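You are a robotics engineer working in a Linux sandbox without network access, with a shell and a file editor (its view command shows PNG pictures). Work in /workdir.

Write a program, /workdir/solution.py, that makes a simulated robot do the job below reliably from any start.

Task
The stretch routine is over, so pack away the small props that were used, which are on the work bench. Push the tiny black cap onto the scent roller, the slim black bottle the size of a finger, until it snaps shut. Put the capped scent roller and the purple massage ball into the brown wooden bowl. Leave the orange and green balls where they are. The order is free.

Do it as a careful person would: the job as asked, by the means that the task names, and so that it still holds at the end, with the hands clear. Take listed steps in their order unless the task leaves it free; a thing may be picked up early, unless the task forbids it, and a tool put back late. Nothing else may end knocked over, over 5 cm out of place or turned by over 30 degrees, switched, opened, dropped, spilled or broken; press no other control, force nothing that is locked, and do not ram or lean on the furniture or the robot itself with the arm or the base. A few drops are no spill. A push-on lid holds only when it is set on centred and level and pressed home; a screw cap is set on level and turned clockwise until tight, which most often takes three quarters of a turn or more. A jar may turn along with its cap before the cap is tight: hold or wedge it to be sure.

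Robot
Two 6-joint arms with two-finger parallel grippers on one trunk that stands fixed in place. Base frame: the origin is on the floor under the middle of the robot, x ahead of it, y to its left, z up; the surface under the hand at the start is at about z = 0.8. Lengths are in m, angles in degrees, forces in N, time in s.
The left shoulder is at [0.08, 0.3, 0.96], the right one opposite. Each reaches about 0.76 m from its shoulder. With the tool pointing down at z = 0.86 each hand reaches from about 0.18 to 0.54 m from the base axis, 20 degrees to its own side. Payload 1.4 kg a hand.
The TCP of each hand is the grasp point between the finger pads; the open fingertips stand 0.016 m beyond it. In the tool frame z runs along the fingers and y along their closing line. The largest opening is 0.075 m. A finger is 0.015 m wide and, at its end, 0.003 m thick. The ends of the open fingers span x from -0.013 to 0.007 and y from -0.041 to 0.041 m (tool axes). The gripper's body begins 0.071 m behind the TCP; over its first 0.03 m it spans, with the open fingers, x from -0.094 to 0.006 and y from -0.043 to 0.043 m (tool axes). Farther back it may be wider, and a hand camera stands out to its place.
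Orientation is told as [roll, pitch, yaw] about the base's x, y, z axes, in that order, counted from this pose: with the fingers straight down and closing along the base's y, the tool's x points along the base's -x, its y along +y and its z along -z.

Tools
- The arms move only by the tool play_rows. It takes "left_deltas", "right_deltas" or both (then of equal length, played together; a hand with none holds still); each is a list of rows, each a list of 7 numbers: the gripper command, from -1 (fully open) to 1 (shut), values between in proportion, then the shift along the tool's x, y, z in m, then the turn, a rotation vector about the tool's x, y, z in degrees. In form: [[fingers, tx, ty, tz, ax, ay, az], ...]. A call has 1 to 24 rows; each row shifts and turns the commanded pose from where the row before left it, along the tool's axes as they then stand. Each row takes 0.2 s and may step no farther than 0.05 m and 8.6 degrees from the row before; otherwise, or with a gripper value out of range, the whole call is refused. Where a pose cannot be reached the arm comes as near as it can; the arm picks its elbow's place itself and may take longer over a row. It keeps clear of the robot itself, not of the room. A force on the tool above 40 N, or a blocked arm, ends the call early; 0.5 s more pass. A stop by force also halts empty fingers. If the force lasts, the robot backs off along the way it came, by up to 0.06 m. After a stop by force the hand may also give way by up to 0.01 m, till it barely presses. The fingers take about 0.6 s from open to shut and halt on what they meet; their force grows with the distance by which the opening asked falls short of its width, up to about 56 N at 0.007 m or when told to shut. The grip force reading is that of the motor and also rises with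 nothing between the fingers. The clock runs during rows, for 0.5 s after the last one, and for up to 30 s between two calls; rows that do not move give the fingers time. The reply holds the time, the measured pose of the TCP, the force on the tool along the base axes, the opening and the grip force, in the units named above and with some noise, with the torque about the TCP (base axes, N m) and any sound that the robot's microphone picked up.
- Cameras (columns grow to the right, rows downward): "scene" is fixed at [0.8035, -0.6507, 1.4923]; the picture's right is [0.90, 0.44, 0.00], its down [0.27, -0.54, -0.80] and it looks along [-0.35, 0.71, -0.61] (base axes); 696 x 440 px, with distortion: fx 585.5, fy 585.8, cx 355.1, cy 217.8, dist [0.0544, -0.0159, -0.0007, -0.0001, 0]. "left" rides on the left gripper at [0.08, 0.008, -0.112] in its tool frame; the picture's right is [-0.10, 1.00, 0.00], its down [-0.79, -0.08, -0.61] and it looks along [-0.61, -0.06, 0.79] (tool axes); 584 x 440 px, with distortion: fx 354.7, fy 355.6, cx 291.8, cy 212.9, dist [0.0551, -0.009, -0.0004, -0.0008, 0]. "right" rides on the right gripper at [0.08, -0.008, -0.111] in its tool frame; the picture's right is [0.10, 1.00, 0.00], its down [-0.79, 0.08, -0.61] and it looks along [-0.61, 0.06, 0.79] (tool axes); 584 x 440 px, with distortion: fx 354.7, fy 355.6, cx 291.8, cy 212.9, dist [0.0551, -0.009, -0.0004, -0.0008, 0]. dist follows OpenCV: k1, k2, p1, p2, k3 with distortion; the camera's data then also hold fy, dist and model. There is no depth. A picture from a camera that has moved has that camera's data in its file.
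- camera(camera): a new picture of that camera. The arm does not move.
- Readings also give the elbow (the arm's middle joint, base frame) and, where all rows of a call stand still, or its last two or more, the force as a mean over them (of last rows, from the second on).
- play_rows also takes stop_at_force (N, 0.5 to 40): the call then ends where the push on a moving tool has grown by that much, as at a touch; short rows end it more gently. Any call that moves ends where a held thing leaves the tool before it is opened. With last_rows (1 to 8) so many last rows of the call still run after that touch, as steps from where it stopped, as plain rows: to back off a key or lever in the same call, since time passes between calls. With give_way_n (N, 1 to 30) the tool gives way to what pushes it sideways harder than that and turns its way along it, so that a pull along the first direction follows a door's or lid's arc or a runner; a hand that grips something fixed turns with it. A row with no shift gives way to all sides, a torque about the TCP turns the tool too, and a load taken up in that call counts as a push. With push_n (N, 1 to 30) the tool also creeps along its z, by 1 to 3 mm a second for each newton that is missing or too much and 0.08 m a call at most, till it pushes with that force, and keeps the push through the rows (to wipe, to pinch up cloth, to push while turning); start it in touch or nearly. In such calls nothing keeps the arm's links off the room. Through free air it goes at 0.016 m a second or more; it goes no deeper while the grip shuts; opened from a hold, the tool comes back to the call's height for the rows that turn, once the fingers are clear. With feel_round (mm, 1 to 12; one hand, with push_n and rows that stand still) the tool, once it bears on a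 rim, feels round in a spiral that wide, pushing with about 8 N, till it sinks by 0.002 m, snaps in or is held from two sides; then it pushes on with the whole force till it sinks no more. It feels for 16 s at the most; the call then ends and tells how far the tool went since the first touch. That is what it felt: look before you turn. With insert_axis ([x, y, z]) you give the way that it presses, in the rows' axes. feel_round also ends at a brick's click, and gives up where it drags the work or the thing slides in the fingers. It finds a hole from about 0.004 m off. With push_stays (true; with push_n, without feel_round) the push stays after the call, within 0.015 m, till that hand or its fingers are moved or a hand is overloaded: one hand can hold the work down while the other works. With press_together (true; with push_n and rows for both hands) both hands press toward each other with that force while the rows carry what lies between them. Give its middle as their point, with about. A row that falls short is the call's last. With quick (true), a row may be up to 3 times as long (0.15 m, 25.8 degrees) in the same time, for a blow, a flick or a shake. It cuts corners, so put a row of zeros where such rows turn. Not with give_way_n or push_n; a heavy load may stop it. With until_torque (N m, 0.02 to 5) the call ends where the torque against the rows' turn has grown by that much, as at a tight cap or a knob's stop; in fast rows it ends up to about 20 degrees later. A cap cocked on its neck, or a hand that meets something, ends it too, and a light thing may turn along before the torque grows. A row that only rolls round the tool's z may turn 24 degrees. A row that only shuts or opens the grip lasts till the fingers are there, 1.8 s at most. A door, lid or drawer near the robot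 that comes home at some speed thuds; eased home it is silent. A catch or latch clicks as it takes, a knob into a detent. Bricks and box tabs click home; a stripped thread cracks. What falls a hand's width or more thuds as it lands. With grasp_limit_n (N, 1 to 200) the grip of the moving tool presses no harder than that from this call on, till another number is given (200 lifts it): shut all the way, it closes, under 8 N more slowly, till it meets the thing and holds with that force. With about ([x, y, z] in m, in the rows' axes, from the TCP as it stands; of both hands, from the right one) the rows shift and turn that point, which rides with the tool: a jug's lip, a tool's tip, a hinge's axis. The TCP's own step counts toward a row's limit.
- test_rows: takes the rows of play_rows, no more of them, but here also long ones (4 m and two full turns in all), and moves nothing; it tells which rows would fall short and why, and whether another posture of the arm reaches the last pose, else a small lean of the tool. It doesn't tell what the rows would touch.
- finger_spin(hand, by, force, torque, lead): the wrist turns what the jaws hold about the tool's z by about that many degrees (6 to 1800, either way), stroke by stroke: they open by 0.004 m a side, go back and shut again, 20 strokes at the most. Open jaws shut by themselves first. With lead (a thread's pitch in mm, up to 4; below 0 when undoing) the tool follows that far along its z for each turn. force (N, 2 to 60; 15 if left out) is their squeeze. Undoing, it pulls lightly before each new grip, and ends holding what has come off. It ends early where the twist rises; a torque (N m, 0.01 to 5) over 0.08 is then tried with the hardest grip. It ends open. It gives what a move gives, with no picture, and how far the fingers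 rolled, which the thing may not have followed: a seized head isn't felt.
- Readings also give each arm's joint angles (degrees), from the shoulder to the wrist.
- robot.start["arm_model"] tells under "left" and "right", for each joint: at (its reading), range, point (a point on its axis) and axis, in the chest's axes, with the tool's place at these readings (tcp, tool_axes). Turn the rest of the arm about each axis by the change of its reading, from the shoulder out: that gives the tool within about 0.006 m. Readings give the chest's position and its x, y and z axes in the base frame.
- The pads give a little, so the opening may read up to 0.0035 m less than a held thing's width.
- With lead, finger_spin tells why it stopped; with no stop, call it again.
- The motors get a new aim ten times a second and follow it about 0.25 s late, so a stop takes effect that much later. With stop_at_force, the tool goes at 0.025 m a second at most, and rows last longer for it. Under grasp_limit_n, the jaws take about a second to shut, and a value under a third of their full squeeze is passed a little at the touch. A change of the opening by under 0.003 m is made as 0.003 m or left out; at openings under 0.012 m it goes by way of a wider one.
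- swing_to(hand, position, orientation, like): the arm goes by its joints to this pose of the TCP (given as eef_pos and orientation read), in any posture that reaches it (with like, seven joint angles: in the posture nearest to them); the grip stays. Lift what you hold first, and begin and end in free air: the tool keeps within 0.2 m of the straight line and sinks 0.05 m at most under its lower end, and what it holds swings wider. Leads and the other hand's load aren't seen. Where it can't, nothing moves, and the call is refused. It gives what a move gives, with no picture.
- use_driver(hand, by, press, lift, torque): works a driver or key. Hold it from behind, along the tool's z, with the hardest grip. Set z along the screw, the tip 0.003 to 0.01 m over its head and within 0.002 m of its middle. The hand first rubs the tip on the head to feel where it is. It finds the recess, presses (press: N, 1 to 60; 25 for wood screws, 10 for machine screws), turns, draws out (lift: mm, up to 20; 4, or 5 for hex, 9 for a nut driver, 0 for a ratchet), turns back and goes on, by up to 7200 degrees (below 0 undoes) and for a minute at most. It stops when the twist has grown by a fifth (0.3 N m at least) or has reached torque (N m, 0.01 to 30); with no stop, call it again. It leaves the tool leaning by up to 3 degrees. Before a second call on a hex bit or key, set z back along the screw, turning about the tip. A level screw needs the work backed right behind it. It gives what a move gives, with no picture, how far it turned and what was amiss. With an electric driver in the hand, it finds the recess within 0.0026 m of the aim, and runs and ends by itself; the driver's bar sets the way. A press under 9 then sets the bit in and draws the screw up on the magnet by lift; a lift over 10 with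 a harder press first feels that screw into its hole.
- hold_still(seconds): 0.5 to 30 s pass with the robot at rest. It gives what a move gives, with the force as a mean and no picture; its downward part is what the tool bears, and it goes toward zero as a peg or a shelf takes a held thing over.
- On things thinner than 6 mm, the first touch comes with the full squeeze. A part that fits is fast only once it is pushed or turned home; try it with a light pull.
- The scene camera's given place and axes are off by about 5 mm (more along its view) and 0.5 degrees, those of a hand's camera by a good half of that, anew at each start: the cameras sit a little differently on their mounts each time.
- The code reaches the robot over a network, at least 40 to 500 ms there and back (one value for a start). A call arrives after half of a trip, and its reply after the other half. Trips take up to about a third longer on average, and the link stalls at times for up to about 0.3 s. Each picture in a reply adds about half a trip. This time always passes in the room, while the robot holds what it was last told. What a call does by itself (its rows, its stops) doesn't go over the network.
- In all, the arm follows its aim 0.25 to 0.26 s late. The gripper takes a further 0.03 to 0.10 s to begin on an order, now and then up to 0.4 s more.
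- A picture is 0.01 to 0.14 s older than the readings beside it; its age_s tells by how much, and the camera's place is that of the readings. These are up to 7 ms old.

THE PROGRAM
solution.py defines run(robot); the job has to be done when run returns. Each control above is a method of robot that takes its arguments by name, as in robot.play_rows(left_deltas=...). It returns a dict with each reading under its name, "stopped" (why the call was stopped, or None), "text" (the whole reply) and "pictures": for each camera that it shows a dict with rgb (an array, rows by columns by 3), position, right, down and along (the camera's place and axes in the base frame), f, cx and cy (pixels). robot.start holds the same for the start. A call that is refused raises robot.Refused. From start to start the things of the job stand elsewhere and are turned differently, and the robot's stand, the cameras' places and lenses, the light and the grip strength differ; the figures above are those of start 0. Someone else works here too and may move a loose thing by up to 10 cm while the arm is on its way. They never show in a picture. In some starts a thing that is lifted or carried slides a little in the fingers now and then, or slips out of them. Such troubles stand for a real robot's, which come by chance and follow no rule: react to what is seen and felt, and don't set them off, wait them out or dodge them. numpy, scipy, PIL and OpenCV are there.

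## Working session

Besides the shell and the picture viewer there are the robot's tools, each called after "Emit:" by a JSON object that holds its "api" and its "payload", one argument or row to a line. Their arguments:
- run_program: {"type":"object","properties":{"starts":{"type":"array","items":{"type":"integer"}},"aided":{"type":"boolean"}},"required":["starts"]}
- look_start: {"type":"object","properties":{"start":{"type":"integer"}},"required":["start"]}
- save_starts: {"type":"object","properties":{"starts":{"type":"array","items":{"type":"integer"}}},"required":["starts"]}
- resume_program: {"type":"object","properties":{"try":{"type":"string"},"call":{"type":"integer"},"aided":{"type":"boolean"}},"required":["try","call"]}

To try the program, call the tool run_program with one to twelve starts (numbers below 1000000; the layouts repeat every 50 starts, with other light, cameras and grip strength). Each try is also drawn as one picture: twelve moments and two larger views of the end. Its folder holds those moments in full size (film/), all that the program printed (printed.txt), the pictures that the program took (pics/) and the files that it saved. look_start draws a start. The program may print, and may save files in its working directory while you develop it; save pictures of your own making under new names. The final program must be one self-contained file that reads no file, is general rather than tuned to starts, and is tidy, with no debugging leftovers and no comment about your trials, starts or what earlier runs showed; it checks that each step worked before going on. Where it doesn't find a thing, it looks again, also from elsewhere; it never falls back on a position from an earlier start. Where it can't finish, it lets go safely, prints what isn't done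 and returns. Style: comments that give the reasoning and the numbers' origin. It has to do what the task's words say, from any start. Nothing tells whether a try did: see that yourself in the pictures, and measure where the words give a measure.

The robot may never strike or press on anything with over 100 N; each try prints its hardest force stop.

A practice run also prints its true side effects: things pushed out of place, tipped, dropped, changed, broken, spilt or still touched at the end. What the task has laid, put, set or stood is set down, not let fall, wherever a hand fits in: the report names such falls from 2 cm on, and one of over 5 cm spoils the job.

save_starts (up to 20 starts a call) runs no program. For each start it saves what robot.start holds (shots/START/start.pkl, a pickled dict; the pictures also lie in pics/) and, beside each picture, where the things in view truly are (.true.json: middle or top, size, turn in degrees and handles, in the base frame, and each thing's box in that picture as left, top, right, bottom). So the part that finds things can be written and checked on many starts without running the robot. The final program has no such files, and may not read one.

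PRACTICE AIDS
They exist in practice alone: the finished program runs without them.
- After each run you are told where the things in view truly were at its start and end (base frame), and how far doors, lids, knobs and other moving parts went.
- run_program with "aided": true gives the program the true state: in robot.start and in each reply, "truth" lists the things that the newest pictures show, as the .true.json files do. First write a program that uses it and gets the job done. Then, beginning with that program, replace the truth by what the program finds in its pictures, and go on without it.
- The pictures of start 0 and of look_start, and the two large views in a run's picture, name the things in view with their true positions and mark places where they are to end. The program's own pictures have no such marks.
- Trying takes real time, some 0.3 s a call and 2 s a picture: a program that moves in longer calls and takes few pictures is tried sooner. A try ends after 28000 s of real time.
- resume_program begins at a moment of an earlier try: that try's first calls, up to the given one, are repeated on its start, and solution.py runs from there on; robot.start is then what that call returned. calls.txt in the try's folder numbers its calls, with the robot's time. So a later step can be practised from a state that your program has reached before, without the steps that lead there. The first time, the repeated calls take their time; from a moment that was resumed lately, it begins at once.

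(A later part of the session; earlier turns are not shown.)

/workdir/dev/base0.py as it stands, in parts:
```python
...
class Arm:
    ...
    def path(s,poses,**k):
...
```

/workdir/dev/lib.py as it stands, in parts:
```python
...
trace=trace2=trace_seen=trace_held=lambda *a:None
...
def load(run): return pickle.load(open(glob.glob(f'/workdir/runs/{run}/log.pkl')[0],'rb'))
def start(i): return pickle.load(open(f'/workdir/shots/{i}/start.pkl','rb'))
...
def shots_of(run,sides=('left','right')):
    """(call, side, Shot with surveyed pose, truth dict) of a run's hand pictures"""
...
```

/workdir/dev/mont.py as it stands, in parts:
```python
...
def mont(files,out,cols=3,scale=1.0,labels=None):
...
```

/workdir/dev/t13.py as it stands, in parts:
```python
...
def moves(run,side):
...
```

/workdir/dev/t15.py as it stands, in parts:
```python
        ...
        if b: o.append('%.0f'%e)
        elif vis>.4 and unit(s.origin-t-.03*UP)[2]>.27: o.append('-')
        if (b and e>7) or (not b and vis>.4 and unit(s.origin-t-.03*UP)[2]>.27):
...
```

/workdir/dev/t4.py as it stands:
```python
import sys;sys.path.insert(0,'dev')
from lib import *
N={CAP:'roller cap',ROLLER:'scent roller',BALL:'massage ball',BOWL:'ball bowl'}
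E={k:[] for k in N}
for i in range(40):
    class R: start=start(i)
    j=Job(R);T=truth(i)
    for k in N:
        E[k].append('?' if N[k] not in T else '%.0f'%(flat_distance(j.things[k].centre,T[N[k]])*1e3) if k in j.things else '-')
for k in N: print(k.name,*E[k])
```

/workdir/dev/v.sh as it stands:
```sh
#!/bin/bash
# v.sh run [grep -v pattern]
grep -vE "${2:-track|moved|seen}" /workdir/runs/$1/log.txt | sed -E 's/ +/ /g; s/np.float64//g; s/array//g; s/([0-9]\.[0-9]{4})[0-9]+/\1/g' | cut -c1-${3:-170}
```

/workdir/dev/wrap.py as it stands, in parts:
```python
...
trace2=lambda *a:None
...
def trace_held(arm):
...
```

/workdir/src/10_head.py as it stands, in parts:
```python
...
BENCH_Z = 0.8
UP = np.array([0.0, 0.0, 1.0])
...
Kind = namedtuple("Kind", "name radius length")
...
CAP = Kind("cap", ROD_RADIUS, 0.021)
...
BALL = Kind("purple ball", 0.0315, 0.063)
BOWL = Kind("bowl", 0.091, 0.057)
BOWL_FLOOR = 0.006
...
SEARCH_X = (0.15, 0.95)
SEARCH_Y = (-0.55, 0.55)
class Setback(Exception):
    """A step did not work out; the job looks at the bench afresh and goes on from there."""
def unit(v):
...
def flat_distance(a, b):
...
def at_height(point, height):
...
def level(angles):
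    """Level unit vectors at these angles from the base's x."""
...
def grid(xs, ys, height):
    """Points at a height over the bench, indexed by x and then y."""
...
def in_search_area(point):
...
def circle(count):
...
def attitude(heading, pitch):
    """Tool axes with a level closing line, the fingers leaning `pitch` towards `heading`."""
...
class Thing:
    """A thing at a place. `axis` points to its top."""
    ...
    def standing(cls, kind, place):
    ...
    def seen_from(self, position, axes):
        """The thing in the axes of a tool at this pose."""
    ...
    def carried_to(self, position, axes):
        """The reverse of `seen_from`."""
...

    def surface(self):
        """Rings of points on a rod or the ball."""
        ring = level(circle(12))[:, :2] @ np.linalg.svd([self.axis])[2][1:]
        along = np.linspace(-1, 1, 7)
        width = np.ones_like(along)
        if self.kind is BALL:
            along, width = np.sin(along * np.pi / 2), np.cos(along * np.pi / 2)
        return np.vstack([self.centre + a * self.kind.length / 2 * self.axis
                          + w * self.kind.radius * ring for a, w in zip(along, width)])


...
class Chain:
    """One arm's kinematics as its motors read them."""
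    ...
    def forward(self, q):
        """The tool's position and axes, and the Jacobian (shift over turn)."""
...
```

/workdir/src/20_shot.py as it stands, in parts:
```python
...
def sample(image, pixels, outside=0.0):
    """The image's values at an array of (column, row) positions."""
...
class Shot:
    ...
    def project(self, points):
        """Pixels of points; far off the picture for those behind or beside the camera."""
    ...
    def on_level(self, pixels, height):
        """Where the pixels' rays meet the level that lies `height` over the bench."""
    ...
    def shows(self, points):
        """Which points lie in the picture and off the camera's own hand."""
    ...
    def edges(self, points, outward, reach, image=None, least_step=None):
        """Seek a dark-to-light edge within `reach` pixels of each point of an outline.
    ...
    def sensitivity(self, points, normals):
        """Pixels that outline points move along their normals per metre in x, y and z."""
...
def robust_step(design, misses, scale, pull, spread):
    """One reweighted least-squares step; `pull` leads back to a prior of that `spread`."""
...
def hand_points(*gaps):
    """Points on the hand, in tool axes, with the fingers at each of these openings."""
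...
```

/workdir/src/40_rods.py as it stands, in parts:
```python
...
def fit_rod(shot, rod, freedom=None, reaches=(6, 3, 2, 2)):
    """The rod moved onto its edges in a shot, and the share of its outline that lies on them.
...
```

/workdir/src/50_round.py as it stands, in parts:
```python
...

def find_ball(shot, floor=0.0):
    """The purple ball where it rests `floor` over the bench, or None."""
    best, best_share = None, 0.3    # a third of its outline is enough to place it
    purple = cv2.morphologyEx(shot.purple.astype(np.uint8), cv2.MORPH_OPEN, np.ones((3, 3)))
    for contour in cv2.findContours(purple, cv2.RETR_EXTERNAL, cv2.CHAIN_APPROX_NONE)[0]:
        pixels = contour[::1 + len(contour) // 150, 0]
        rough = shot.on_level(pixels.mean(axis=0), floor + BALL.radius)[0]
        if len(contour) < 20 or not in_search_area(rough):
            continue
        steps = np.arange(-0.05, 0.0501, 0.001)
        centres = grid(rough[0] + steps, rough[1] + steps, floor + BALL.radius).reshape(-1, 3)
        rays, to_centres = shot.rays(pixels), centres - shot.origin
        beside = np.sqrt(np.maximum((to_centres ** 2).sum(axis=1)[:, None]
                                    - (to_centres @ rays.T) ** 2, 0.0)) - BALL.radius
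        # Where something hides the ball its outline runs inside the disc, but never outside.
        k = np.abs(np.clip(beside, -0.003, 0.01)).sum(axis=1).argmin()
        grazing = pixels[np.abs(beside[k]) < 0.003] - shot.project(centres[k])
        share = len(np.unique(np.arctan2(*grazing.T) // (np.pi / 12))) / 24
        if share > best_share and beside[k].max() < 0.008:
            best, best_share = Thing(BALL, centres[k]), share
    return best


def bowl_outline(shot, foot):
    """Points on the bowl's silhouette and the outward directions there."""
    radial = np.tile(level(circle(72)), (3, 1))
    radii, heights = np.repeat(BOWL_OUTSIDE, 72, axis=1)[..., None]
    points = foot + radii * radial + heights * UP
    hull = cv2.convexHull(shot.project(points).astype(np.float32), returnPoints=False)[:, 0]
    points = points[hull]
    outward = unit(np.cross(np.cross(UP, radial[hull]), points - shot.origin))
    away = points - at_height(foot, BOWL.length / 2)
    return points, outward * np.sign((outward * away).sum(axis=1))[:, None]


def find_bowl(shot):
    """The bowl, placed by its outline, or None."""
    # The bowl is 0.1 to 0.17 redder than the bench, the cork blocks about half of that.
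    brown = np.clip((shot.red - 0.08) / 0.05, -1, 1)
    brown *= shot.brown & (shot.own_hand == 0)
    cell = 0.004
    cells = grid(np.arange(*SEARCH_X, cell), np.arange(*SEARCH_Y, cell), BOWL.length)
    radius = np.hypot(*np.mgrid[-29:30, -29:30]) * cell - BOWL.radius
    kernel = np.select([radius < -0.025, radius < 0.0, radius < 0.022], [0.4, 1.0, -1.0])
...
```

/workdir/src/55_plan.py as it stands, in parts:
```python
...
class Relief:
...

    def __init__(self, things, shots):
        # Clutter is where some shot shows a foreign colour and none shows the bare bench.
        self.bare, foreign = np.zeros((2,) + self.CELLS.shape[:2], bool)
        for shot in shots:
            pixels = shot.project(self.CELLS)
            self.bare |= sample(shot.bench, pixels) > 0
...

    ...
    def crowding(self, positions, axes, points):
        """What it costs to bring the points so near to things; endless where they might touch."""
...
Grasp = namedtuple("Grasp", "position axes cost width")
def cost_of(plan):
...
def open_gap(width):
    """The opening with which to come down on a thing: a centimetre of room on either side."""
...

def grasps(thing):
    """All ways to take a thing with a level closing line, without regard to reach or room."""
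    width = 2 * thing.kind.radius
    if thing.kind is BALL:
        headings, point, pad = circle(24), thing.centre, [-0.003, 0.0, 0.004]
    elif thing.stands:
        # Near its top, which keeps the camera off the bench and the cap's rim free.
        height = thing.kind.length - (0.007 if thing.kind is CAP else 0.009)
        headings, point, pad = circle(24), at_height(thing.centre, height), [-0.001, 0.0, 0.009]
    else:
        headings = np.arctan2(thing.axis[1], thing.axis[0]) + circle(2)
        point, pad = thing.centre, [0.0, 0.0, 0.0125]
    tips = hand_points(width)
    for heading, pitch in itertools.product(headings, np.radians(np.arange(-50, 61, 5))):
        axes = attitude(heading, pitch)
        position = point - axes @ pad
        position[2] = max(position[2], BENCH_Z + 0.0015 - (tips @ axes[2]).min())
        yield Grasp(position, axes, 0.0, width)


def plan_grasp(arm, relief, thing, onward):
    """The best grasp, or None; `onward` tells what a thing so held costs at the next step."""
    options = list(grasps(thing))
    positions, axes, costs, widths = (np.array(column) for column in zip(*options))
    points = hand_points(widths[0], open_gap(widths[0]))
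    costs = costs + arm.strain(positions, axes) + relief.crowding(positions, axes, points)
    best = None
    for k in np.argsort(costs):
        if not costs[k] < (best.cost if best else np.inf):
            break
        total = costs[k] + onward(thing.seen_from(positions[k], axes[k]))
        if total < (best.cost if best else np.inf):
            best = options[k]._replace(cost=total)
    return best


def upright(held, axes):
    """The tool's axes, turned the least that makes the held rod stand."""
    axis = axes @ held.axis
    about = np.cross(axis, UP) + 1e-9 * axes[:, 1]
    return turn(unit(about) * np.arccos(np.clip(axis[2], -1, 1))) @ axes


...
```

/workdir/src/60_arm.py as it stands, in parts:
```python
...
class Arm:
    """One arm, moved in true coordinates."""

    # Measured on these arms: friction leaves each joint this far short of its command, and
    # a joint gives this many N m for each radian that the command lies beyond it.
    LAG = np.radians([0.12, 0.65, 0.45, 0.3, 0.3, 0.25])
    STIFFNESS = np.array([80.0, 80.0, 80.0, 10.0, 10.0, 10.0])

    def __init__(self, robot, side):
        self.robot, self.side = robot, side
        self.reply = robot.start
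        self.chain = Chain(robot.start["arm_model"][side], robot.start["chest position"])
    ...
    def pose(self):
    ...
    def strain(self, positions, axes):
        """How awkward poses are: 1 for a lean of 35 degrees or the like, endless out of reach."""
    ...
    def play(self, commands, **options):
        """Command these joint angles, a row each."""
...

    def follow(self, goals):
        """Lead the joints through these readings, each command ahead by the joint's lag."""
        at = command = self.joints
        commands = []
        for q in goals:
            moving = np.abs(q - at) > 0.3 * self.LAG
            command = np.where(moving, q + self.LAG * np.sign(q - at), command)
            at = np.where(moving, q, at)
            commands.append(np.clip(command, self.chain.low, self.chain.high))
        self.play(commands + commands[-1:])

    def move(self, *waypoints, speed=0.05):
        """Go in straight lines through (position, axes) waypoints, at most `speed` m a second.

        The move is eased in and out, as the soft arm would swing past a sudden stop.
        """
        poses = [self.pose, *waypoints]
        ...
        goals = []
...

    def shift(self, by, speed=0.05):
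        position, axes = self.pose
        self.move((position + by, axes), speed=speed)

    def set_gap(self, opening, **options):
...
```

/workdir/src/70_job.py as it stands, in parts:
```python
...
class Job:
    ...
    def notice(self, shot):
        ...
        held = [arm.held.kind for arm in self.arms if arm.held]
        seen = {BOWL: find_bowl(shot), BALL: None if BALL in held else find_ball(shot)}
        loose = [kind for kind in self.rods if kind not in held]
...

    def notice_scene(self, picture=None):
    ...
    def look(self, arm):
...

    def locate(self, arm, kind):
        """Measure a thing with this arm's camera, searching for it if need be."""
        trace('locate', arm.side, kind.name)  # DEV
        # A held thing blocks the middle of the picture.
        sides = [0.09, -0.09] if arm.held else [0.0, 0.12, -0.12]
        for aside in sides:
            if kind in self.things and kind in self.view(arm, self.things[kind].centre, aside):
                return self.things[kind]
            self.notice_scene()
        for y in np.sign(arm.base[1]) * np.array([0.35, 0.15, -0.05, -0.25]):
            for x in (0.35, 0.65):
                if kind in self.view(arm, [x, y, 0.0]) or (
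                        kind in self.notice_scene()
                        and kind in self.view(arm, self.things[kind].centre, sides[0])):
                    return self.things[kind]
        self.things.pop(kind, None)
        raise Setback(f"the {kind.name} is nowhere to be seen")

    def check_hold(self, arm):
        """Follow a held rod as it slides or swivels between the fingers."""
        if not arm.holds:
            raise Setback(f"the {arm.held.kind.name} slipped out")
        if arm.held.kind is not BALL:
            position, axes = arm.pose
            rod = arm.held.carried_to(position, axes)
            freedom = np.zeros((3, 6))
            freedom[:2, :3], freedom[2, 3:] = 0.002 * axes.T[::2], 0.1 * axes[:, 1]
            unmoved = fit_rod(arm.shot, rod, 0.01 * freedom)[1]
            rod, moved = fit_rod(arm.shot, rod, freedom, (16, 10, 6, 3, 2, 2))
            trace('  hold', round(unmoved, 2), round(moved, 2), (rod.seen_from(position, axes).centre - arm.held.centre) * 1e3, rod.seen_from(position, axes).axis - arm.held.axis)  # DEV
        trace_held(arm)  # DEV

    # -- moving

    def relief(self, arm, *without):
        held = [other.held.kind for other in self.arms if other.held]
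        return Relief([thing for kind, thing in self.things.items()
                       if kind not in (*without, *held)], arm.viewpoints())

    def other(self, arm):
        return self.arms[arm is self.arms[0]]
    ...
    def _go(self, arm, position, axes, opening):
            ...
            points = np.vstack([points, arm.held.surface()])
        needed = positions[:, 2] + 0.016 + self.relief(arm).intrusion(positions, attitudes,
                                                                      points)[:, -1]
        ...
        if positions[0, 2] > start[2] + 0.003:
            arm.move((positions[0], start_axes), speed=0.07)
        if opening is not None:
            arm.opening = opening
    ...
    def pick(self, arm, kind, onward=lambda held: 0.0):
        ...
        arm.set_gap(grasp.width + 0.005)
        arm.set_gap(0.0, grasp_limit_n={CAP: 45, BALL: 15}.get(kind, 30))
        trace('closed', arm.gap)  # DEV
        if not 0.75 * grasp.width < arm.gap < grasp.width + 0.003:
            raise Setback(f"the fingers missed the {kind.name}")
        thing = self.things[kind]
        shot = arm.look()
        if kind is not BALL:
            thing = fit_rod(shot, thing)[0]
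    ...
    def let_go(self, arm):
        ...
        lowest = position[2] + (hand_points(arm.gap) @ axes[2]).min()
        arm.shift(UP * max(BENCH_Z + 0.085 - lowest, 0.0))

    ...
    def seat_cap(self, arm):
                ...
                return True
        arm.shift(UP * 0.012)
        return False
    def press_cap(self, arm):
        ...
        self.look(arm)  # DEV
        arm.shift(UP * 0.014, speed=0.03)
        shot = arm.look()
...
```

```bash
cd /workdir && cat > dev/t18.py <<'E'
# held thing in the camera-derived tool frame, by truth
import sys;sys.path.insert(0,'dev')
from lib import *
for run in sys.argv[1:]:
    L=load(run);P=pickle.load(open(f'runs/{run}/poses.pkl','rb'));last=None;print(run,end='')
    for k in sorted(P):
        if k==0: continue
        o,ax,p,R,gap=P[k];cur=None
        side=L[k]['k']['camera']
        cmd=[c['k'][side+'_deltas'][-1][0] for c in L[:k] if side+'_deltas' in c['k']]
        if not cmd or cmd[-1]<1: last=None;continue
        T=sorted([t for t in L[k]['r']['truth'] if t['name'] in('massage ball','roller cap','scent roller')],key=lambda t:np.linalg.norm(t['centre']-p))
        if not T: continue
        t=T[0];v=((t['centre']-p)@R*1e3).round().astype(int)
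        if last!=t['name']: print('\n  ',k,t['name'][-6:],end=': ')
        last=t['name'];print('%d,%d'%(v[0],v[2]),end=' ')
    print()
E
python3 dev/t18.py 013_start{5,24,39,18,1} 012_start{2,4,11,23} | cut -c1-150; dev/v.sh 013_start5 "track| hold " 120 | awk -F'[[ ]' '$2>=124 && $2<=135'
```

```text
013_start5
   24 roller: 6,15 6,15 6,15 6,15 
   46 er cap: -1,13 -1,13 -1,14 0,14 0,14 0,14 0,14 0,14 0,13 0,13 -1,13 
   95 er cap: -1,6 -1,7 0,14 7,0 1,14 6,3 1,15 7,3 1,14 8,1 1,14 7,3 38,-11 -7,3 -7,3 
013_start24
   16 roller: 2,16 2,15 2,15 2,15 
   38 er cap: 0,12 0,12 1,12 1,13 1,12 1,13 1,12 1,12 1,12 1,12 1,12 1,12 1,13 1,13 1,13 
   96 er cap: -11,12 -11,12 -8,11 -9,12 -9,12 -8,13 -9,12 -8,13 -9,12 -9,12 -9,12 -9,12 -10,13 -10,13 -10,13 
   147 er cap: -5,15 -5,15 -5,17 -3,15 -4,14 -2,15 -4,15 -3,15 -4,15 -3,15 -4,15 -2,15 -5,16 -5,15 -5,16 
   199 er cap: -6,16 -6,16 -5,15 -4,15 -5,16 -5,16 -5,16 -4,16 -5,16 -3,16 -5,16 -5,16 -6,16 -6,16 -6,16 
   252 er cap: -4,15 -4,15 -4,15 -1,16 -4,15 -3,15 -4,15 -2,16 -4,15 -3,15 -3,16 -3,16 -4,15 -5,16 -5,16 
   305 er cap: -5,16 -5,16 -5,15 -4,16 -4,16 -3,16 -4,16 -3,16 -4,15 -3,15 -3,16 -4,16 -5,16 -5,16 
   353 er cap: -6,15 -6,15 -5,15 -4,16 -5,15 -3,16 -5,15 -3,15 -5,15 -4,15 -6,15 -4,16 
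013_start39
   16 roller: 4,16 5,15 5,15 5,16 
   38 er cap: -1,11 -1,11 0,11 0,11 0,11 0,11 0,11 1,12 0,12 0,11 
   77 er cap: -2,13 -2,13 -1,14 -4,13 -4,13 
   103 e ball: -5,4 -5,4 -3,9 0,12 -1,12 
013_start18
   18 roller: 7,13 6,13 7,14 6,14 
   40 er cap: 2,11 2,11 3,11 2,11 3,11 3,11 2,11 3,11 3,12 3,11 3,11 
   83 er cap: -1,9 -1,8 -2,13 -4,12 -4,12 
   109 e ball: 0,3 0,3 -1,4 5,6 8,13 12,13 7,13 8,11 8,13 12,12 8,12 15,12 14,10 
013_start1
   21 roller: 6,17 6,16 6,16 5,17 
   43 er cap: -2,9 -2,9 -2,11 -2,10 -1,10 -1,9 -1,10 -2,10 -2,10 -2,10 -1,9 -2,9 -2,10 -2,10 -2,10 -2,9 
   97 er cap: 1,11 1,11 2,14 2,13 2,13 
   122 e ball: -2,1 -2,0 -2,2 -3,1 -2,0 
012_start2
   16 roller: 6,18 6,19 6,19 6,18 
   38 er cap: -1,11 -1,11 -2,12 -2,12 -2,12 -2,12 -3,12 -2,12 -2,12 -2,12 -2,12 
   80 er cap: -9,17 -9,17 -6,16 -9,17 -10,16 -10,16 
   108 e ball: -5,1 -5,1 -3,1 -1,0 -1,0 0,2 0,1 -1,0 -1,1 -1,1 -2,0 -5,1 -6,1 -6,0 
   151 e ball: -7,-3 -7,-3 -3,-3 -1,-3 -1,-3 -1,-3 -1,-2 -1,-3 -1,-3 -1,-2 -1,-3 -7,-3 -7,-4 -6,-4 
   195 e ball: -8,-4 -8,-4 -4,-4 -2,-4 -2,-3 -1,-4 -1,-4 -1,-4 -1,-3 -1,-5 -2,-4 -8,-4 -8,-4 -8,-4 
   241 e ball: -7,0 -7,0 -4,0 -2,0 -3,-1 -5,-1 -3,0 -3,0 -2,0 -2,1 -3,1 -2,0 -8,0 -8,0 -9,0 
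   288 e ball: -7,-4 -7,-4 -4,-4 -1,-4 -1,-4 0,-3 -1,-3 -2,-4 0,-3 -1,-3 -1,-4 
012_start4
   16 roller: 1,16 1,16 0,15 1,16 
   38 er cap: 0,12 2,11 1,11 2,11 
   60 er cap: -1,11 -1,11 -1,12 0,11 0,12 -1,11 -1,12 0,11 -1,11 -1,12 -1,11 0,11 
   103 er cap: 0,11 0,11 0,14 -2,13 -1,12 -3,14 -1,12 
   133 e ball: -4,-1 -4,-1 -5,-1 -4,-1 -4,-1 2,9 3,10 
012_start11
   40 er cap: -1,9 -1,9 -1,10 -1,10 -1,10 0,10 -1,10 -1,9 0,8 -1,9 -1,9 -1,9 0,8 
   93 er cap: -2,12 -2,12 -1,14 -2,13 -3,13 -3,13 
   120 e ball: -5,-3 -5,-3 -5,-2 -6,-3 -5,-3 -6,-4 
012_start23
   18 roller: 2,16 3,17 3,16 3,16 
   41 er cap: -3,9 -3,9 -4,10 -4,10 -3,10 -3,10 -3,10 -3,10 -3,10 -3,10 -3,10 -3,10 
   84 er cap: -7,13 -7,13 -7,14 -8,14 -8,14 -8,15 -8,16 
   114 e ball: -2,-1 -2,-1 -2,0 -2,-2 -3,0 -2,-1 -2,-1 
[124 213s] HELD true-est [-10. 7.2 -13.7] tilt 1 0 z [0.864, 0.912] gap 0.0128 tied True
[124 213s] seen
[124 213s] locate left bowl
[125 215s] moved [ -6.8 2.5 -12.3] q [15. 64. 38. 27. 91. -3.] F -2.27
[126 219s] moved [-0.2 -1. 0.6] q [ 8. 54. 37. 78. 91. -3.] F 2.1
[127 221s] moved [-24.1 1.9 -11.4] q [ 8. 55. 35. 80. 91. -3.] F 2.35
[128 221s] HELD true-est [ -7.1 1.5 -12.5] tilt 40 41 z [0.87, 0.917] gap 0.0128 tied True
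[128 221s] seen bowl[753. 119.] e[ 2. -4.];
[128 221s] lay fall 0.0269 19.0259
[128 221s] approach left bowl (([693.71, 120.71, 862.41]), (19.0259))
[129 225s] moved [ -2.4 2.9 -12.8] q [15. 66. 37. 28. 91. -3.] F -0.2
[130 227s] moved [-3. 2.5 -5.9] q [15. 65. 39. 25. 91. -3.] F -2.4
[131 227s] HELD true-est [ -8.5 6.8 -13.5] tilt 1 0 z [0.857, 0.905] gap 0.0128 tied False
[131 227s] seen
[131 227s] SETBACK the bowl was not where it had seemed to be
[132 230s] moved [-0.5 0.9 1.4] q [15. 65. 35. 29. 91. -3.] F 0.1
[133 234s] moved [ 5.9 -2.3 13.3] q [ 13. 17. 133. -25. 89. -4.] F -2.1
[134 234s] HELD true-est [-17.3 5.1 -28.6] tilt 41 3 z [0.808, 0.855] gap 0.0128 tied False
[134 234s] seen
[135 237s] moved [-1.5 1. -2.4] q [ 13. 21. 131. -23. 89. -4.] F 1.6
```

```bash
cd /workdir && cat > dev/t19.py <<'E'
import sys;sys.path.insert(0,'dev')
from lib import *
from t13 import moves
if not os.path.exists('/tmp/mv.pkl') or len(sys.argv)>1:
    D=[]
    for run in [os.path.basename(p) for p in sorted(glob.glob('runs/01[23]_*'))]:
        L=load(run)
        for side in ('left','right'):
            for k,n,q0,c,q in moves(run,side):
                if 5<=n<24: D.append((run,side,q0,c,q,L[k]['k'][side+'_deltas'][-1][0]==1 and L[k]['r'][side+'_finger_gap']>.045))
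    pickle.dump(D,open('/tmp/mv.pkl','wb'))
D=pickle.load(open('/tmp/mv.pkl','rb'))
st=start(0);ch=Chain(st['arm_model']['right'],st['chest position'])
for j in (1,2,3):
    X=[];Y=[];G=[]
    for run,side,q0,c,q,ball in D:
        sg=np.sign(c[-1][j]-c[-4][j])
        if sg*(q[j]-q0[j])>.3 and abs(c[-1][j]-c[-4][j])>.03:
            lever=-ch.forward(np.radians(q))[2][2,j]
            X.append([1,lever,sg,sg*lever,ball*lever]);Y.append(c[-1][j]-q[j]);G.append(run+side[0])
    X=np.array(X);Y=np.array(Y);G=np.array(G);w=np.ones(len(Y))
    for _ in range(8): b=np.linalg.lstsq(X*w[:,None],Y*w,rcond=None)[0];r=Y-X@b;w=(1+(r/.4)**2)**-.5
    print('J',j+1,len(Y),b,'mad',1.48*np.median(np.abs(r)).round(2),'ball N',np.radians(-b[4])*Arm.STIFFNESS[j])
    e=np.percentile(X[:,1],[0,15,35,55,75,90,100])
    for sg in (1,-1): print('  ',sg,*['%.2f:%.2f±%.2f'%((a+c)/2,np.median(Y[m]),Y[m].std()) for a,c in zip(e,e[1:]) if (m:=(X[:,1]>=a)&(X[:,1]<=c)&(X[:,2]==sg)&(X[:,4]==0)).sum()>3])
    print('   by arm',*['%.1f'%np.median((r*X[:,2])[G==g]) for g in sorted(set(G))])
E
python3 dev/t19.py
```

```text
J 2 766 [ 0.2  -0.66  0.47  0.49 -0.58] mad 0.26639999999999997 ball N 0.8098031413894264
   1 0.27:0.45±0.20 0.38:0.62±0.61 0.43:0.59±0.27 0.48:0.57±0.74 0.58:0.59±0.51 0.67:0.47±0.48
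   -1 0.27:-0.59±0.23 0.38:-0.70±0.35 0.43:-0.78±0.34 0.48:-0.71±0.45 0.58:-1.02±0.50 0.67:-0.88±0.48
   by arm -0.0 -0.0 -0.0 0.1 -0.0 -0.0 0.1 0.1 0.2 0.1 -0.0 0.1 0.1 0.1 0.0 -0.0 -0.1 0.0 0.0 0.0 0.1 -0.0 -0.4 -0.1
J 3 931 [-0.18  0.33  0.2   0.57 -0.26] mad 0.3996 ball N 0.3568280657138382
   1 0.18:0.19±0.79 0.22:0.20±0.35 0.26:0.25±0.39 0.31:0.28±0.47 0.37:0.39±0.33 0.42:0.39±0.50
   -1 0.18:-0.51±0.59 0.22:-0.35±1.41 0.26:-0.35±0.49 0.31:-0.37±0.79 0.37:-0.49±0.30 0.42:-0.66±0.95
   by arm 0.0 0.2 0.0 0.1 0.0 0.1 0.1 0.1 0.2 -0.0 0.1 -0.0 -0.0 0.1 0.0 0.0 -0.1 0.0 0.1 -0.0 0.0 -0.1 -0.8 0.0
J 4 1036 [ 0.01 -0.62  0.28  0.88 -8.34] mad 0.38480000000000003 ball N 1.4563061110899833
   1 -0.06:0.29±0.48 -0.02:0.27±0.38 0.02:0.27±0.37 0.09:0.50±1.10 0.16:0.28±0.74 0.19:0.36±0.44
   -1 -0.06:-0.14±0.32 -0.02:-0.21±0.38 0.02:-0.33±0.35 0.09:-0.45±0.47 0.16:-0.55±0.62 0.19:-0.43±0.52
   by arm -0.0 0.1 0.1 0.1 0.0 0.1 0.0 0.1 0.3 -0.2 0.1 0.0 -0.0 -0.1 -0.0 0.2 -0.1 0.1 -0.1 -0.1 -0.0 -0.1 -0.2 0.0
```

```bash
cd /workdir && dev/v.sh 013_start32 "moved| hold |HELD" 130 | sed -n '1,14p'; python3 -c "
import sys;sys.path.insert(0,'dev')
from lib import *
L=load('013_start32')
P=[(k,c['r']['pictures']['right']['rgb'][...,::-1]) for k,c in enumerate(L) if c['k'].get('camera')=='right' or k==0][:12]
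mont([p for k,p in P],'/tmp/m.png',4,.55,[k for k,p in P])"
```

```text
[0 0s] seen scent[ 656. -240.] e[3. 4.]; bowl[570. 112.] e[-1. 5.]; purple[ 427. -159.] e[-1. 1.];
[0 0s] ROUND ['cap', 'scent roller', 'purple ball']
[0 0s] locate right scent roller
[5 10s] track scent roller 1.0
[5 10s] seen scent[ 655. -242.] e[2. 2.];
[5 10s] locate right cap
[6 10s] track scent roller 1.0
[6 10s] seen scent[ 656. -240.] e[3. 4.]; bowl[570. 112.] e[-1. 5.]; purple[ 435. -157.] e[7. 3.];
[7 10s] track scent roller 1.0
[7 10s] seen scent[ 656. -240.] e[3. 4.]; bowl[570. 112.] e[-1. 5.]; purple[ 427. -159.] e[-1. 1.];
[8 10s] track scent roller 1.0
[8 10s] seen scent[ 656. -240.] e[3. 4.]; bowl[570. 112.] e[-1. 5.]; purple[ 427. -159.] e[-1. 1.];
[10 20s] track scent roller 0.0
[10 20s] seen purple[ 430. -160.] e[2. 0.];
```

View /tmp/m.png

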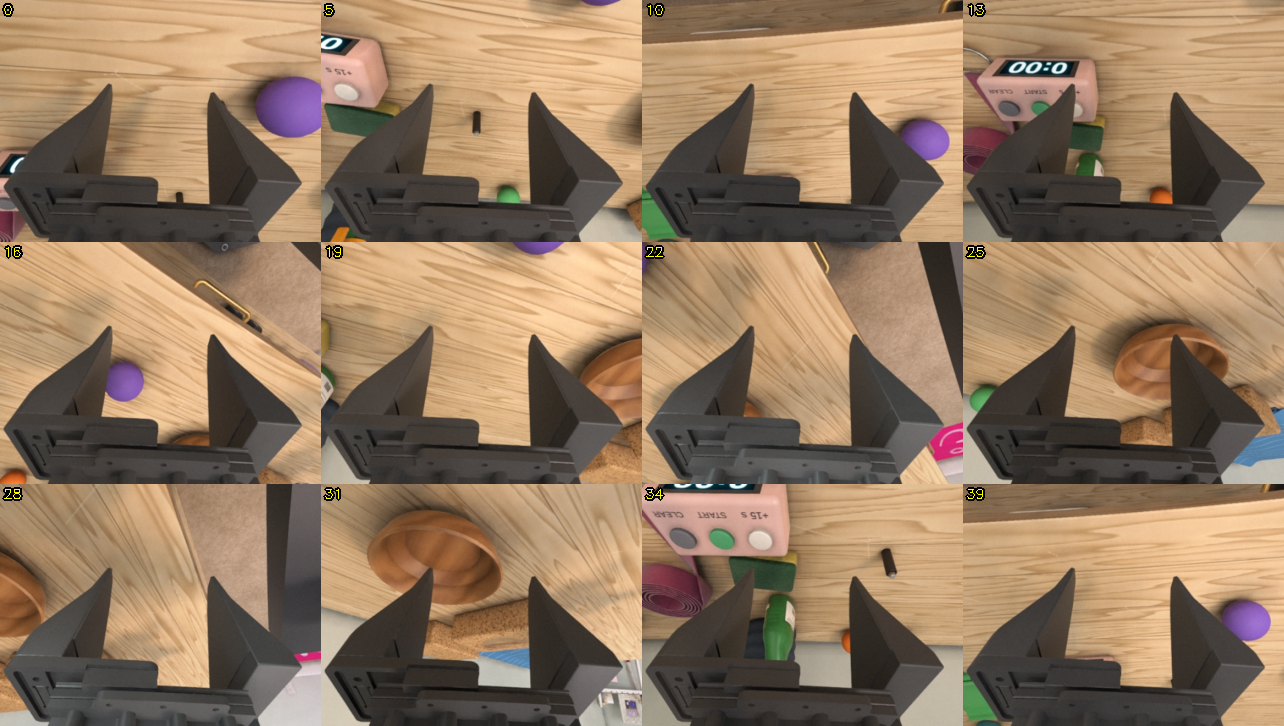

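```bash
cd /workdir && python3 - <<'E'
p='src/50_round.py';s=open(p).read()
a=s.index('def find_ball');b=s.index('def bowl_outline')
s=s[:a]+'''def find_ball(shot, through, axes):
    """The purple ball, or None. Its centre lies in the plane of two axes through a point."""
    best, best_share = None, 0.3    # a third of its outline is enough to place it
    normal = np.cross(*axes)
    offsets = np.mgrid[-50:51, -50:51].reshape(2, -1).T * 0.001 @ axes
    purple = cv2.morphologyEx(shot.purple.astype(np.uint8), cv2.MORPH_OPEN, np.ones((3, 3)))
    for contour in cv2.findContours(purple, cv2.RETR_EXTERNAL, cv2.CHAIN_APPROX_NONE)[0]:
        pixels = contour[::1 + len(contour) // 150, 0]
        rays = shot.rays(pixels)
        depth = (through - shot.origin) @ normal / (rays.mean(axis=0) @ normal)
        rough = shot.origin + depth * rays.mean(axis=0) if normal[2] == 1 else through
        if len(contour) < 20 or not in_search_area(rough):
            continue
        centres = rough + offsets
        to_centres = centres - shot.origin
        beside = np.sqrt(np.maximum((to_centres ** 2).sum(axis=1)[:, None]
                                    - (to_centres @ rays.T) ** 2, 0.0)) - BALL.radius
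        # Where something hides the ball its outline runs inside the disc, but never outside.
        k = np.abs(np.clip(beside, -0.003, 0.01)).sum(axis=1).argmin()
        grazing = pixels[np.abs(beside[k]) < 0.003] - shot.project(centres[k:k + 1])
        share = len(np.unique(np.arctan2(*grazing.T) // (np.pi / 12))) / 24
        if share > best_share and beside[k].max() < 0.008:
            best, best_share = Thing(BALL, centres[k]), share
    return best


'''+s[b:]
open('/tmp/50_try.py','w').write(s)
E
cat > dev/t20.py <<'E'
import sys;sys.path.insert(0,'dev')
from lib import *
import lib
exec(open('/tmp/50_try.py').read(),lib.__dict__)
for run in sys.argv[1:]:
    L=load(run);last=None;print(run,end='')
    for k,side,s,T in shots_of(run):
        p,R,gap=s.tool
        cmd=[c['k'][side+'_deltas'][-1][0] for c in L[:k] if side+'_deltas' in c['k']]
        if not cmd or cmd[-1]<1: last=None;continue
        if not last: print('\n  ',k,end=': ')
        last=1
        if gap>.04:
            b=lib.find_ball(s,p,R.T[::2]);print('%.0f,%.0f'%tuple(b.seen_from(p,R).centre[::2]*1e3) if b else '-',end=' ')
        else:
            pts=p+R[:,2]*.012+np.outer(np.arange(-.08,.04,.0002),s.axes[:,1]-R[:,1]*(s.axes[:,1]@R[:,1]))
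            d=sample(s.value,s.project(pts),255)<.5*s.wood_value
            c=400;a=c-np.argmin(d[c::-1]);b=c+np.argmin(d[c:]);print('%.0f:%.0f'%((a-c)*.2,(b-c)*.2),end=' ')
    print()
E
python3 dev/t20.py 013_start{5,39,18,1} 012_start{4,11} | cut -c1-130
```

```text
013_start5
   24: -33:18 -32:18 -33:18 -33:18 
   46: -12:12 -12:12 -12:12 -12:12 -36:12 -34:12 -33:12 -33:12 -33:12 -33:12 -33:12 
   95: -54:15 -54:15 -2:15 -54:14 -9:14 -54:14 -9:14 -54:14 -9:14 -54:14 -9:15 -54:14 -50:16 -2:16 0:0 
013_start39
   16: -32:18 -31:18 -34:18 -31:18 
   38: -11:13 -11:13 -11:13 -12:13 -40:13 -39:13 -39:13 -39:13 -39:13 -39:13 
   77: -56:12 -56:12 0:0 -56:13 -75:0 
   103: -16,12 -17,13 -7,12 -6,18 -4,15 
013_start18
   18: -33:18 -32:18 -36:18 -33:18 
   40: -14:11 -14:11 -13:11 -15:11 -14:11 -43:11 -42:11 -42:11 -42:11 -42:11 -42:11 
   83: -56:14 -56:14 -55:14 -55:14 -57:14 
   109: -5,6 -5,6 -6,7 -4,11 4,17 3,18 4,17 3,19 4,17 3,18 4,16 6,20 - 
013_start1
   21: -32:11 -32:12 -34:11 -32:11 
   43: -8:16 -8:16 -8:16 -8:16 -9:16 -10:16 -8:16 -32:16 -10:16 -32:16 -31:16 -30:16 -30:16 -30:16 -30:16 -30:16 
   97: -59:10 -59:10 0:0 -59:11 -61:11 
   122: -7,6 -6,5 -6,4 -6,4 -5,3 
012_start4
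   16: -25:13 -25:17 -25:18 -25:18 
   38: -14:11 -14:10 -16:10 -14:10 
   60: -11:13 -11:13 -12:13 -36:12 -12:12 -35:12 -34:12 -34:12 -34:12 -34:12 -34:13 -34:12 
   103: -59:11 -59:11 0:0 -58:11 -58:11 -58:11 -60:11 
   133: -8,3 -8,3 -7,2 -8,3 -8,3 -1,13 -1,13 
012_start11
   40: -9:15 -9:16 -8:15 -9:15 -32:15 -32:15 -30:15 -33:15 -32:16 -31:16 -31:16 -31:16 -31:16 
   93: -57:12 -57:12 0:0 -1:12 0:0 0:0 
   120: -8,0 -8,0 -7,-1 -7,-1 -7,-1 -8,-1 
```

```bash
cd /workdir && python3 - <<'E'
p='src/50_round.py';s=open(p).read()
a=s.index('def find_ball');b=s.index('def bowl_outline')
s=s[:a]+'''def find_ball(shot, hand=None):
    """The purple ball on the bench, or else between the fingers of a hand at this pose."""
    best, best_share = None, 0.3    # a third of its outline is enough to place it
    steps = np.mgrid[-50:51, -50:51].reshape(2, -1).T * 0.001
    purple = cv2.morphologyEx(shot.purple.astype(np.uint8), cv2.MORPH_OPEN, np.ones((3, 3)))
    for contour in cv2.findContours(purple, cv2.RETR_EXTERNAL, cv2.CHAIN_APPROX_NONE)[0]:
        pixels = contour[::1 + len(contour) // 150, 0]
        if hand:
            centres = hand[0] + 0.6 * steps @ hand[1].T[::2]
        else:
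            centres = shot.on_level(pixels.mean(axis=0), BALL.radius) + steps @ np.eye(2, 3)
        if len(contour) < 20 or not in_search_area(centres.mean(axis=0)):
            continue
        rays, to_centres = shot.rays(pixels), centres - shot.origin
        beside = np.sqrt(np.maximum((to_centres ** 2).sum(axis=1)[:, None]
                                    - (to_centres @ rays.T) ** 2, 0.0)) - BALL.radius
        # Where something hides the ball its outline runs inside the disc, but never outside.
        k = np.abs(np.clip(beside, -0.003, 0.01)).sum(axis=1).argmin()
        grazing = pixels[np.abs(beside[k]) < 0.003] - shot.project(centres[k])
        share = len(np.unique(np.arctan2(*grazing.T) // (np.pi / 12))) / 24
        if share > best_share and beside[k].max() < 0.008:
            best, best_share = Thing(BALL, centres[k]), share
    return best


'''+s[b:]
a=s.index('def find_bowl')
s=s[:a]+'''def fit_bowl(shot, brown, guess):
    """The bowl moved from a guessed place onto the edge of the brown, or None."""
    foot = at_height(guess, 0.0)
    for slack in (0.02, 0.02, 0.012, 0.006, 0.004, 0.003):
        points, outward = bowl_outline(shot, foot)
        reach = 2 + int(slack * shot.focal / np.linalg.norm(foot - shot.origin))
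        normals, misses, found = shot.edges(points, outward, reach, -brown, 0.15)
        shown = shot.shows(points)
        found &= shown
        design = shot.sensitivity(points, normals)[found, :2]
        foot[:2] += robust_step(design, misses[found], reach / 2, 0.0, [0.01] * 2)
    # The pink timer is as red as the bowl, but it is less yellow than the bench.
    yellow = sample(shot.yellow, shot.project(points - 0.005 * outward))[found]
    trace2('bowl', found.sum(), shown.sum(), foot)  # DEV
    if found.sum() < max(24, 0.55 * shown.sum()) or np.mean(yellow > 0.05) < 0.3:
        return None
    return Thing.standing(BOWL, foot)


def find_bowl(shot, known=None):
    """The bowl, sought first where it is known to have been, or None."""
    # The bowl is 0.1 to 0.17 redder than the bench, the cork blocks about half of that.
    brown = np.where(shot.brown, np.clip((shot.red - 0.08) / 0.05, -1, 1), -1)
    bowl = known and fit_bowl(shot, brown, known.centre)
    if bowl:
        return bowl
    cell = 0.004
    cells = grid(np.arange(*SEARCH_X, cell), np.arange(*SEARCH_Y, cell), BOWL.length)
    from_above = sample(brown * (shot.brown & (shot.own_hand == 0)), shot.project(cells))
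    radius = np.hypot(*np.mgrid[-29:30, -29:30]) * cell - BOWL.radius
    kernel = np.select([radius < -0.025, radius < 0.0, radius < 0.022], [0.4, 1.0, -1.0])
    scores = cv2.filter2D(from_above, -1, kernel / np.abs(kernel).sum(),
                          borderType=cv2.BORDER_CONSTANT)
    if scores.max() < 0.1:
        return None
    return fit_bowl(shot, brown, cells.reshape(-1, 3)[scores.argmax()])


'''
open(p,'w').write(s)

p='src/60_arm.py';s=open(p).read()
a=s.index('    # Measured on these arms');b=s.index('    def __init__')
s=s[:a]+'''    # Measured on these arms: friction leaves each joint this far short of its command, and
    # farther for each metre of lever with which it lifts the hand. A joint gives this many
    # N m for each radian that the command lies beyond it.
    LAG = np.radians([0.17, 0.55, 0.3, 0.3, 0.2, 0.25])
    LIFTING_LAG = np.radians(0.6)
    STIFFNESS = np.array([80.0, 80.0, 80.0, 10.0, 10.0, 10.0])

'''+s[b:]
a=s.index('    def follow');b=s.index('    def move(')
s=s[:a]+'''    def follow(self, goals):
        """Lead the joints through these readings, each command ahead by its lag and sag."""
        weight = BALL_WEIGHT if self.held and self.held.kind is BALL else 0.0
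        at = command = self.joints
        commands = []
        for q in goals:
            lever, way = self.chain.forward(q)[2][2], np.sign(q - at)
            lag = self.LAG + self.LIFTING_LAG * np.maximum(way * lever, 0.0)
            moving = np.abs(q - at) > 0.3 * self.LAG
            command = np.where(moving, q + way * lag, command)
            at = np.where(moving, q, at)
            commands.append(np.clip(command + weight * lever / self.STIFFNESS,
                                    self.chain.low, self.chain.high))
        self.play(commands + commands[-1:])

'''+s[b:]
s=s.replace('''    def shift(self, by, speed=0.05):
        position, axes = self.pose
        self.move((position + by, axes), speed=speed)
''','''    def rise(self, by, speed=0.05):
        """Go straight up, and once more if the arm sticks well short of that."""
        position, axes = self.pose
        self.move((position + by * UP, axes), speed=speed)
        short = position[2] + by - self.pose[0][2]
        if short > 0.005:
            self.move((position + (by + short) * UP, axes), speed=speed)
''')
open(p,'w').write(s)

p='src/10_head.py';s=open(p).read()
s=s.replace('''BOWL = Kind(''','''BALL_WEIGHT = 1.45                                  # in N, by how far it bends the wrist
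BOWL = Kind(''')
s=s.replace('''    def surface(self):''','''    def squared(self, closing):
        """The thing as fingers that close along this line will turn it."""
        return Thing(self.kind, self.centre, unit(self.axis - closing * (self.axis @ closing)))

    def surface(self):''')
open(p,'w').write(s)

p='src/55_plan.py';s=open(p).read()
a=s.index('def grasps(');b=s.index('def upright(')
s=s[:a]+'''def grasps(thing):
    """All ways to take a thing with a level closing line, without regard to reach or room.

    They come in groups that need the same opening.
    """
    width = 2 * thing.kind.radius
    # Each hold: headings, the point taken, its place in the tool, a cost and the width met.
    if thing.kind is BALL:
        holds = [(circle(24), thing.centre, [-0.005, 0.0, -0.001], 0.0, width)]
    elif thing.stands:
        # Near its top, which keeps the camera off the bench and the cap's rim free. The
        # very tips serve only where the arm is too short for a fuller hold.
        point = at_height(thing.centre, thing.kind.length - (0.007 if thing.kind is CAP else 0.009))
        holds = [(circle(24), point, [-0.001, 0.0, depth], cost, width)
                 for depth, cost in ((0.009, 0.0), (0.013, 4.0))]
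    else:
        # Fingers that come askew turn a lying rod into line as they close.
        headings = np.arctan2(thing.axis[1], thing.axis[0]) + circle(2)
        holds = [(headings + skew, thing.centre + 0.003 * thing.axis, [0.0, 0.0, 0.0125],
                  8 * skew ** 2, width / np.cos(skew) + 0.016 * abs(np.tan(skew)))
                 for skew in np.radians([0, -20, 20, -40, 40])]
    tips = hand_points(width)
    for headings, point, pad, cost, width in holds:
        axes = np.array([attitude(heading, pitch) for heading in headings
                         for pitch in np.radians(np.arange(-50, 61, 5))])
        positions = point - axes @ pad
        positions[:, 2] = np.maximum(positions[:, 2],
                                     BENCH_Z + 0.0015 - (axes[:, 2] @ tips.T).min(axis=1))
        yield positions, axes, cost, width


def plan_grasp(arm, relief, thing, onward):
    """The best grasp, or None; `onward` tells what a thing so held costs at the next step."""
    best = None
    for positions, axes, cost, width in grasps(thing):
        costs = (cost + arm.strain(positions, axes)
                 + relief.crowding(positions, axes, hand_points(width, open_gap(width))))
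        for k in np.argsort(costs):
            if not costs[k] < cost_of(best):
                break
            total = costs[k] + onward(thing.squared(axes[k, :, 1]).seen_from(positions[k], axes[k]))
            if total < cost_of(best):
                best = Grasp(positions[k], axes[k], total, width)
    return best


'''+s[b:]
open(p,'w').write(s)

p='src/70_job.py';s=open(p).read()
s=s.replace("seen = {BOWL: find_bowl(shot), BALL: None if BALL in held else find_ball(shot)}","""seen = {BOWL: find_bowl(shot, self.things.get(BOWL)),
                BALL: None if BALL in held else find_ball(shot)}""")
a=s.index('    def locate(');b=s.index('    # -- moving')
s=s[:a]+'''    def locate(self, arm, kind):
        """Measure a thing with this arm's camera, searching for it if need be."""
        trace('locate', arm.side, kind.name)  # DEV

        def in_view():
            # A held thing blocks the middle of the picture.
            for aside in [0.09, -0.09] if arm.held else [0.0, 0.1, -0.1]:
                if kind in self.things and kind in self.view(arm, self.things[kind].centre, aside):
                    return True
                self.notice_scene()
                if kind not in self.things:
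                    break
            return False

        if in_view():
            return self.things[kind]
        likely = self.things.pop(kind).centre if kind in self.things else self.MIDDLE
        unseen = grid(np.arange(0.3, 0.85, 0.02), np.arange(-0.4, 0.4, 0.02), 0.0).reshape(-1, 3)
        unseen = unseen[flat_distance(unseen, arm.base) < 0.78]
        for _ in range(20):
            if not len(unseen):
                break
            spot = unseen[flat_distance(unseen, likely).argmin()]
            if kind in self.view(arm, spot) and in_view():
                return self.things[kind]
            bare = sample(arm.shot.bench, arm.shot.project(unseen[:, None] + 0.015 * level(circle(4))))
            near = np.linalg.norm(unseen - arm.shot.origin, axis=1) < 0.42
            unseen = unseen[~(bare.all(axis=1) & near) & (flat_distance(unseen, spot) > 0.045)]
        self.things.pop(kind, None)
        raise Setback(f"the {kind.name} is nowhere to be seen")

    def check_hold(self, arm):
        """Follow a held thing as it slides or swivels between the fingers."""
        kind = arm.held.kind
        if not arm.holds:
            raise Setback(f"the {kind.name} slipped out")
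        position, axes = arm.pose
        before = after = arm.held.carried_to(position, axes)
        if kind is BALL:
            # Its distance from the camera is vague, so only a shift across the view counts.
            ball = find_ball(arm.shot, (position, axes)) or before
            view = unit(ball.centre - arm.shot.origin)
            if np.linalg.norm(np.cross(ball.centre - before.centre, view)) > 0.004:
                after = ball
        else:
            freedom = np.zeros((3, 6))
            freedom[:2, :3] = 0.005 * before.axis, 0.001 * np.cross(before.axis, axes[:, 1])
            freedom[2, 3:] = 0.05 * axes[:, 1]
            rod, on_edges = fit_rod(arm.shot, before, freedom, (24, 16, 10, 6, 3, 2, 2))
            if on_edges > max(0.85, fit_rod(arm.shot, before, 0.1 * freedom)[1] + 0.12):
                after = rod
        if after is not before: trace('  SLID', (after.seen_from(position, axes).centre - arm.held.centre) * 1e3)  # DEV
        arm.held = after.seen_from(position, axes)
        trace_held(arm)  # DEV
        if kind is CAP and np.linalg.norm(after.centre - before.centre) > 0.003:
            raise Setback("the cap slid in the fingers")

'''+s[b:]
s=s.replace('''positions[:, 2] + 0.016 + self.relief''','''positions[:, 2] + 0.022 + self.relief''')
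s=s.replace('''            arm.move((positions[0], start_axes), speed=0.07)
''','''            arm.rise(positions[0, 2] - start[2], speed=0.07)
''')
s=s.replace("arm.shift(UP * max(BENCH_Z + 0.085 - lowest, 0.0))","arm.rise(max(BENCH_Z + 0.085 - lowest, 0.0))")
s=s.replace("arm.shift(UP * 0.012)","arm.rise(0.012)").replace("arm.shift(UP * 0.014, speed=0.03)","arm.rise(0.014, speed=0.03)")
s=s.replace("{CAP: 45, BALL: 15}.get(kind, 30)","45 if kind is CAP else 30")
s=s.replace("if not 0.75 * grasp.width < arm.gap < grasp.width + 0.003:","if not 1.5 * kind.radius < arm.gap < 2 * kind.radius + 0.003:")
s=s.replace('''        thing = self.things[kind]
        shot = arm.look()
''','''        thing = self.things[kind].squared(grasp.axes[:, 1])
        shot = arm.look()
''')
open(p,'w').write(s)
E
sed -i 's/b=find_bowl(s);t=T\[.ball bowl.\]/t=T["ball bowl"];b=find_bowl(s,Thing.standing(BOWL,t+np.random.default_rng(k).normal(0,.006,3)))/; s/ and unit(s.origin-t-.03\*UP)\[2\]>.27//g' dev/t15.py
python3 dev/t15.py 013_start{5,39,18} 012_start{9,23} > /tmp/a.txt & python3 dev/t4.py | tail -1; wait; cat /tmp/a.txt
```

```text
bowl 8 11 20 10 3 9 13 5 3 9 3 4 8 9 11 7 13 11 17 4 17 7 3 5 4 4 3 6 8 9 6 3 5 8 21 11 5 12 4 9
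013_start5 10 9 9 9 - 13 7 19 - - 8 3 42 3 14 3 14 4 15 5 14 - - - 3 2 5 1 3 8 4 1 4 8 4 1 4 4 1 4 8
013_start39 7 7 5 7 7 6 6 7 6 6 5 5 6 3 3 2 3 3 4 3 2 3 3
013_start18 8 7 5 5 5 8 17 3 6 9 5 5 5 5 - 5 - 4 7 5 4 5 4 - 5
012_start9 4 9 15 3 1 5 7 7 4 4 4 4 4 3 4 2 7 2
012_start23 10 10 9 10 10 8 9 9 9 14 5 3 2 1 1 1 2 2 3 2 1 2
```

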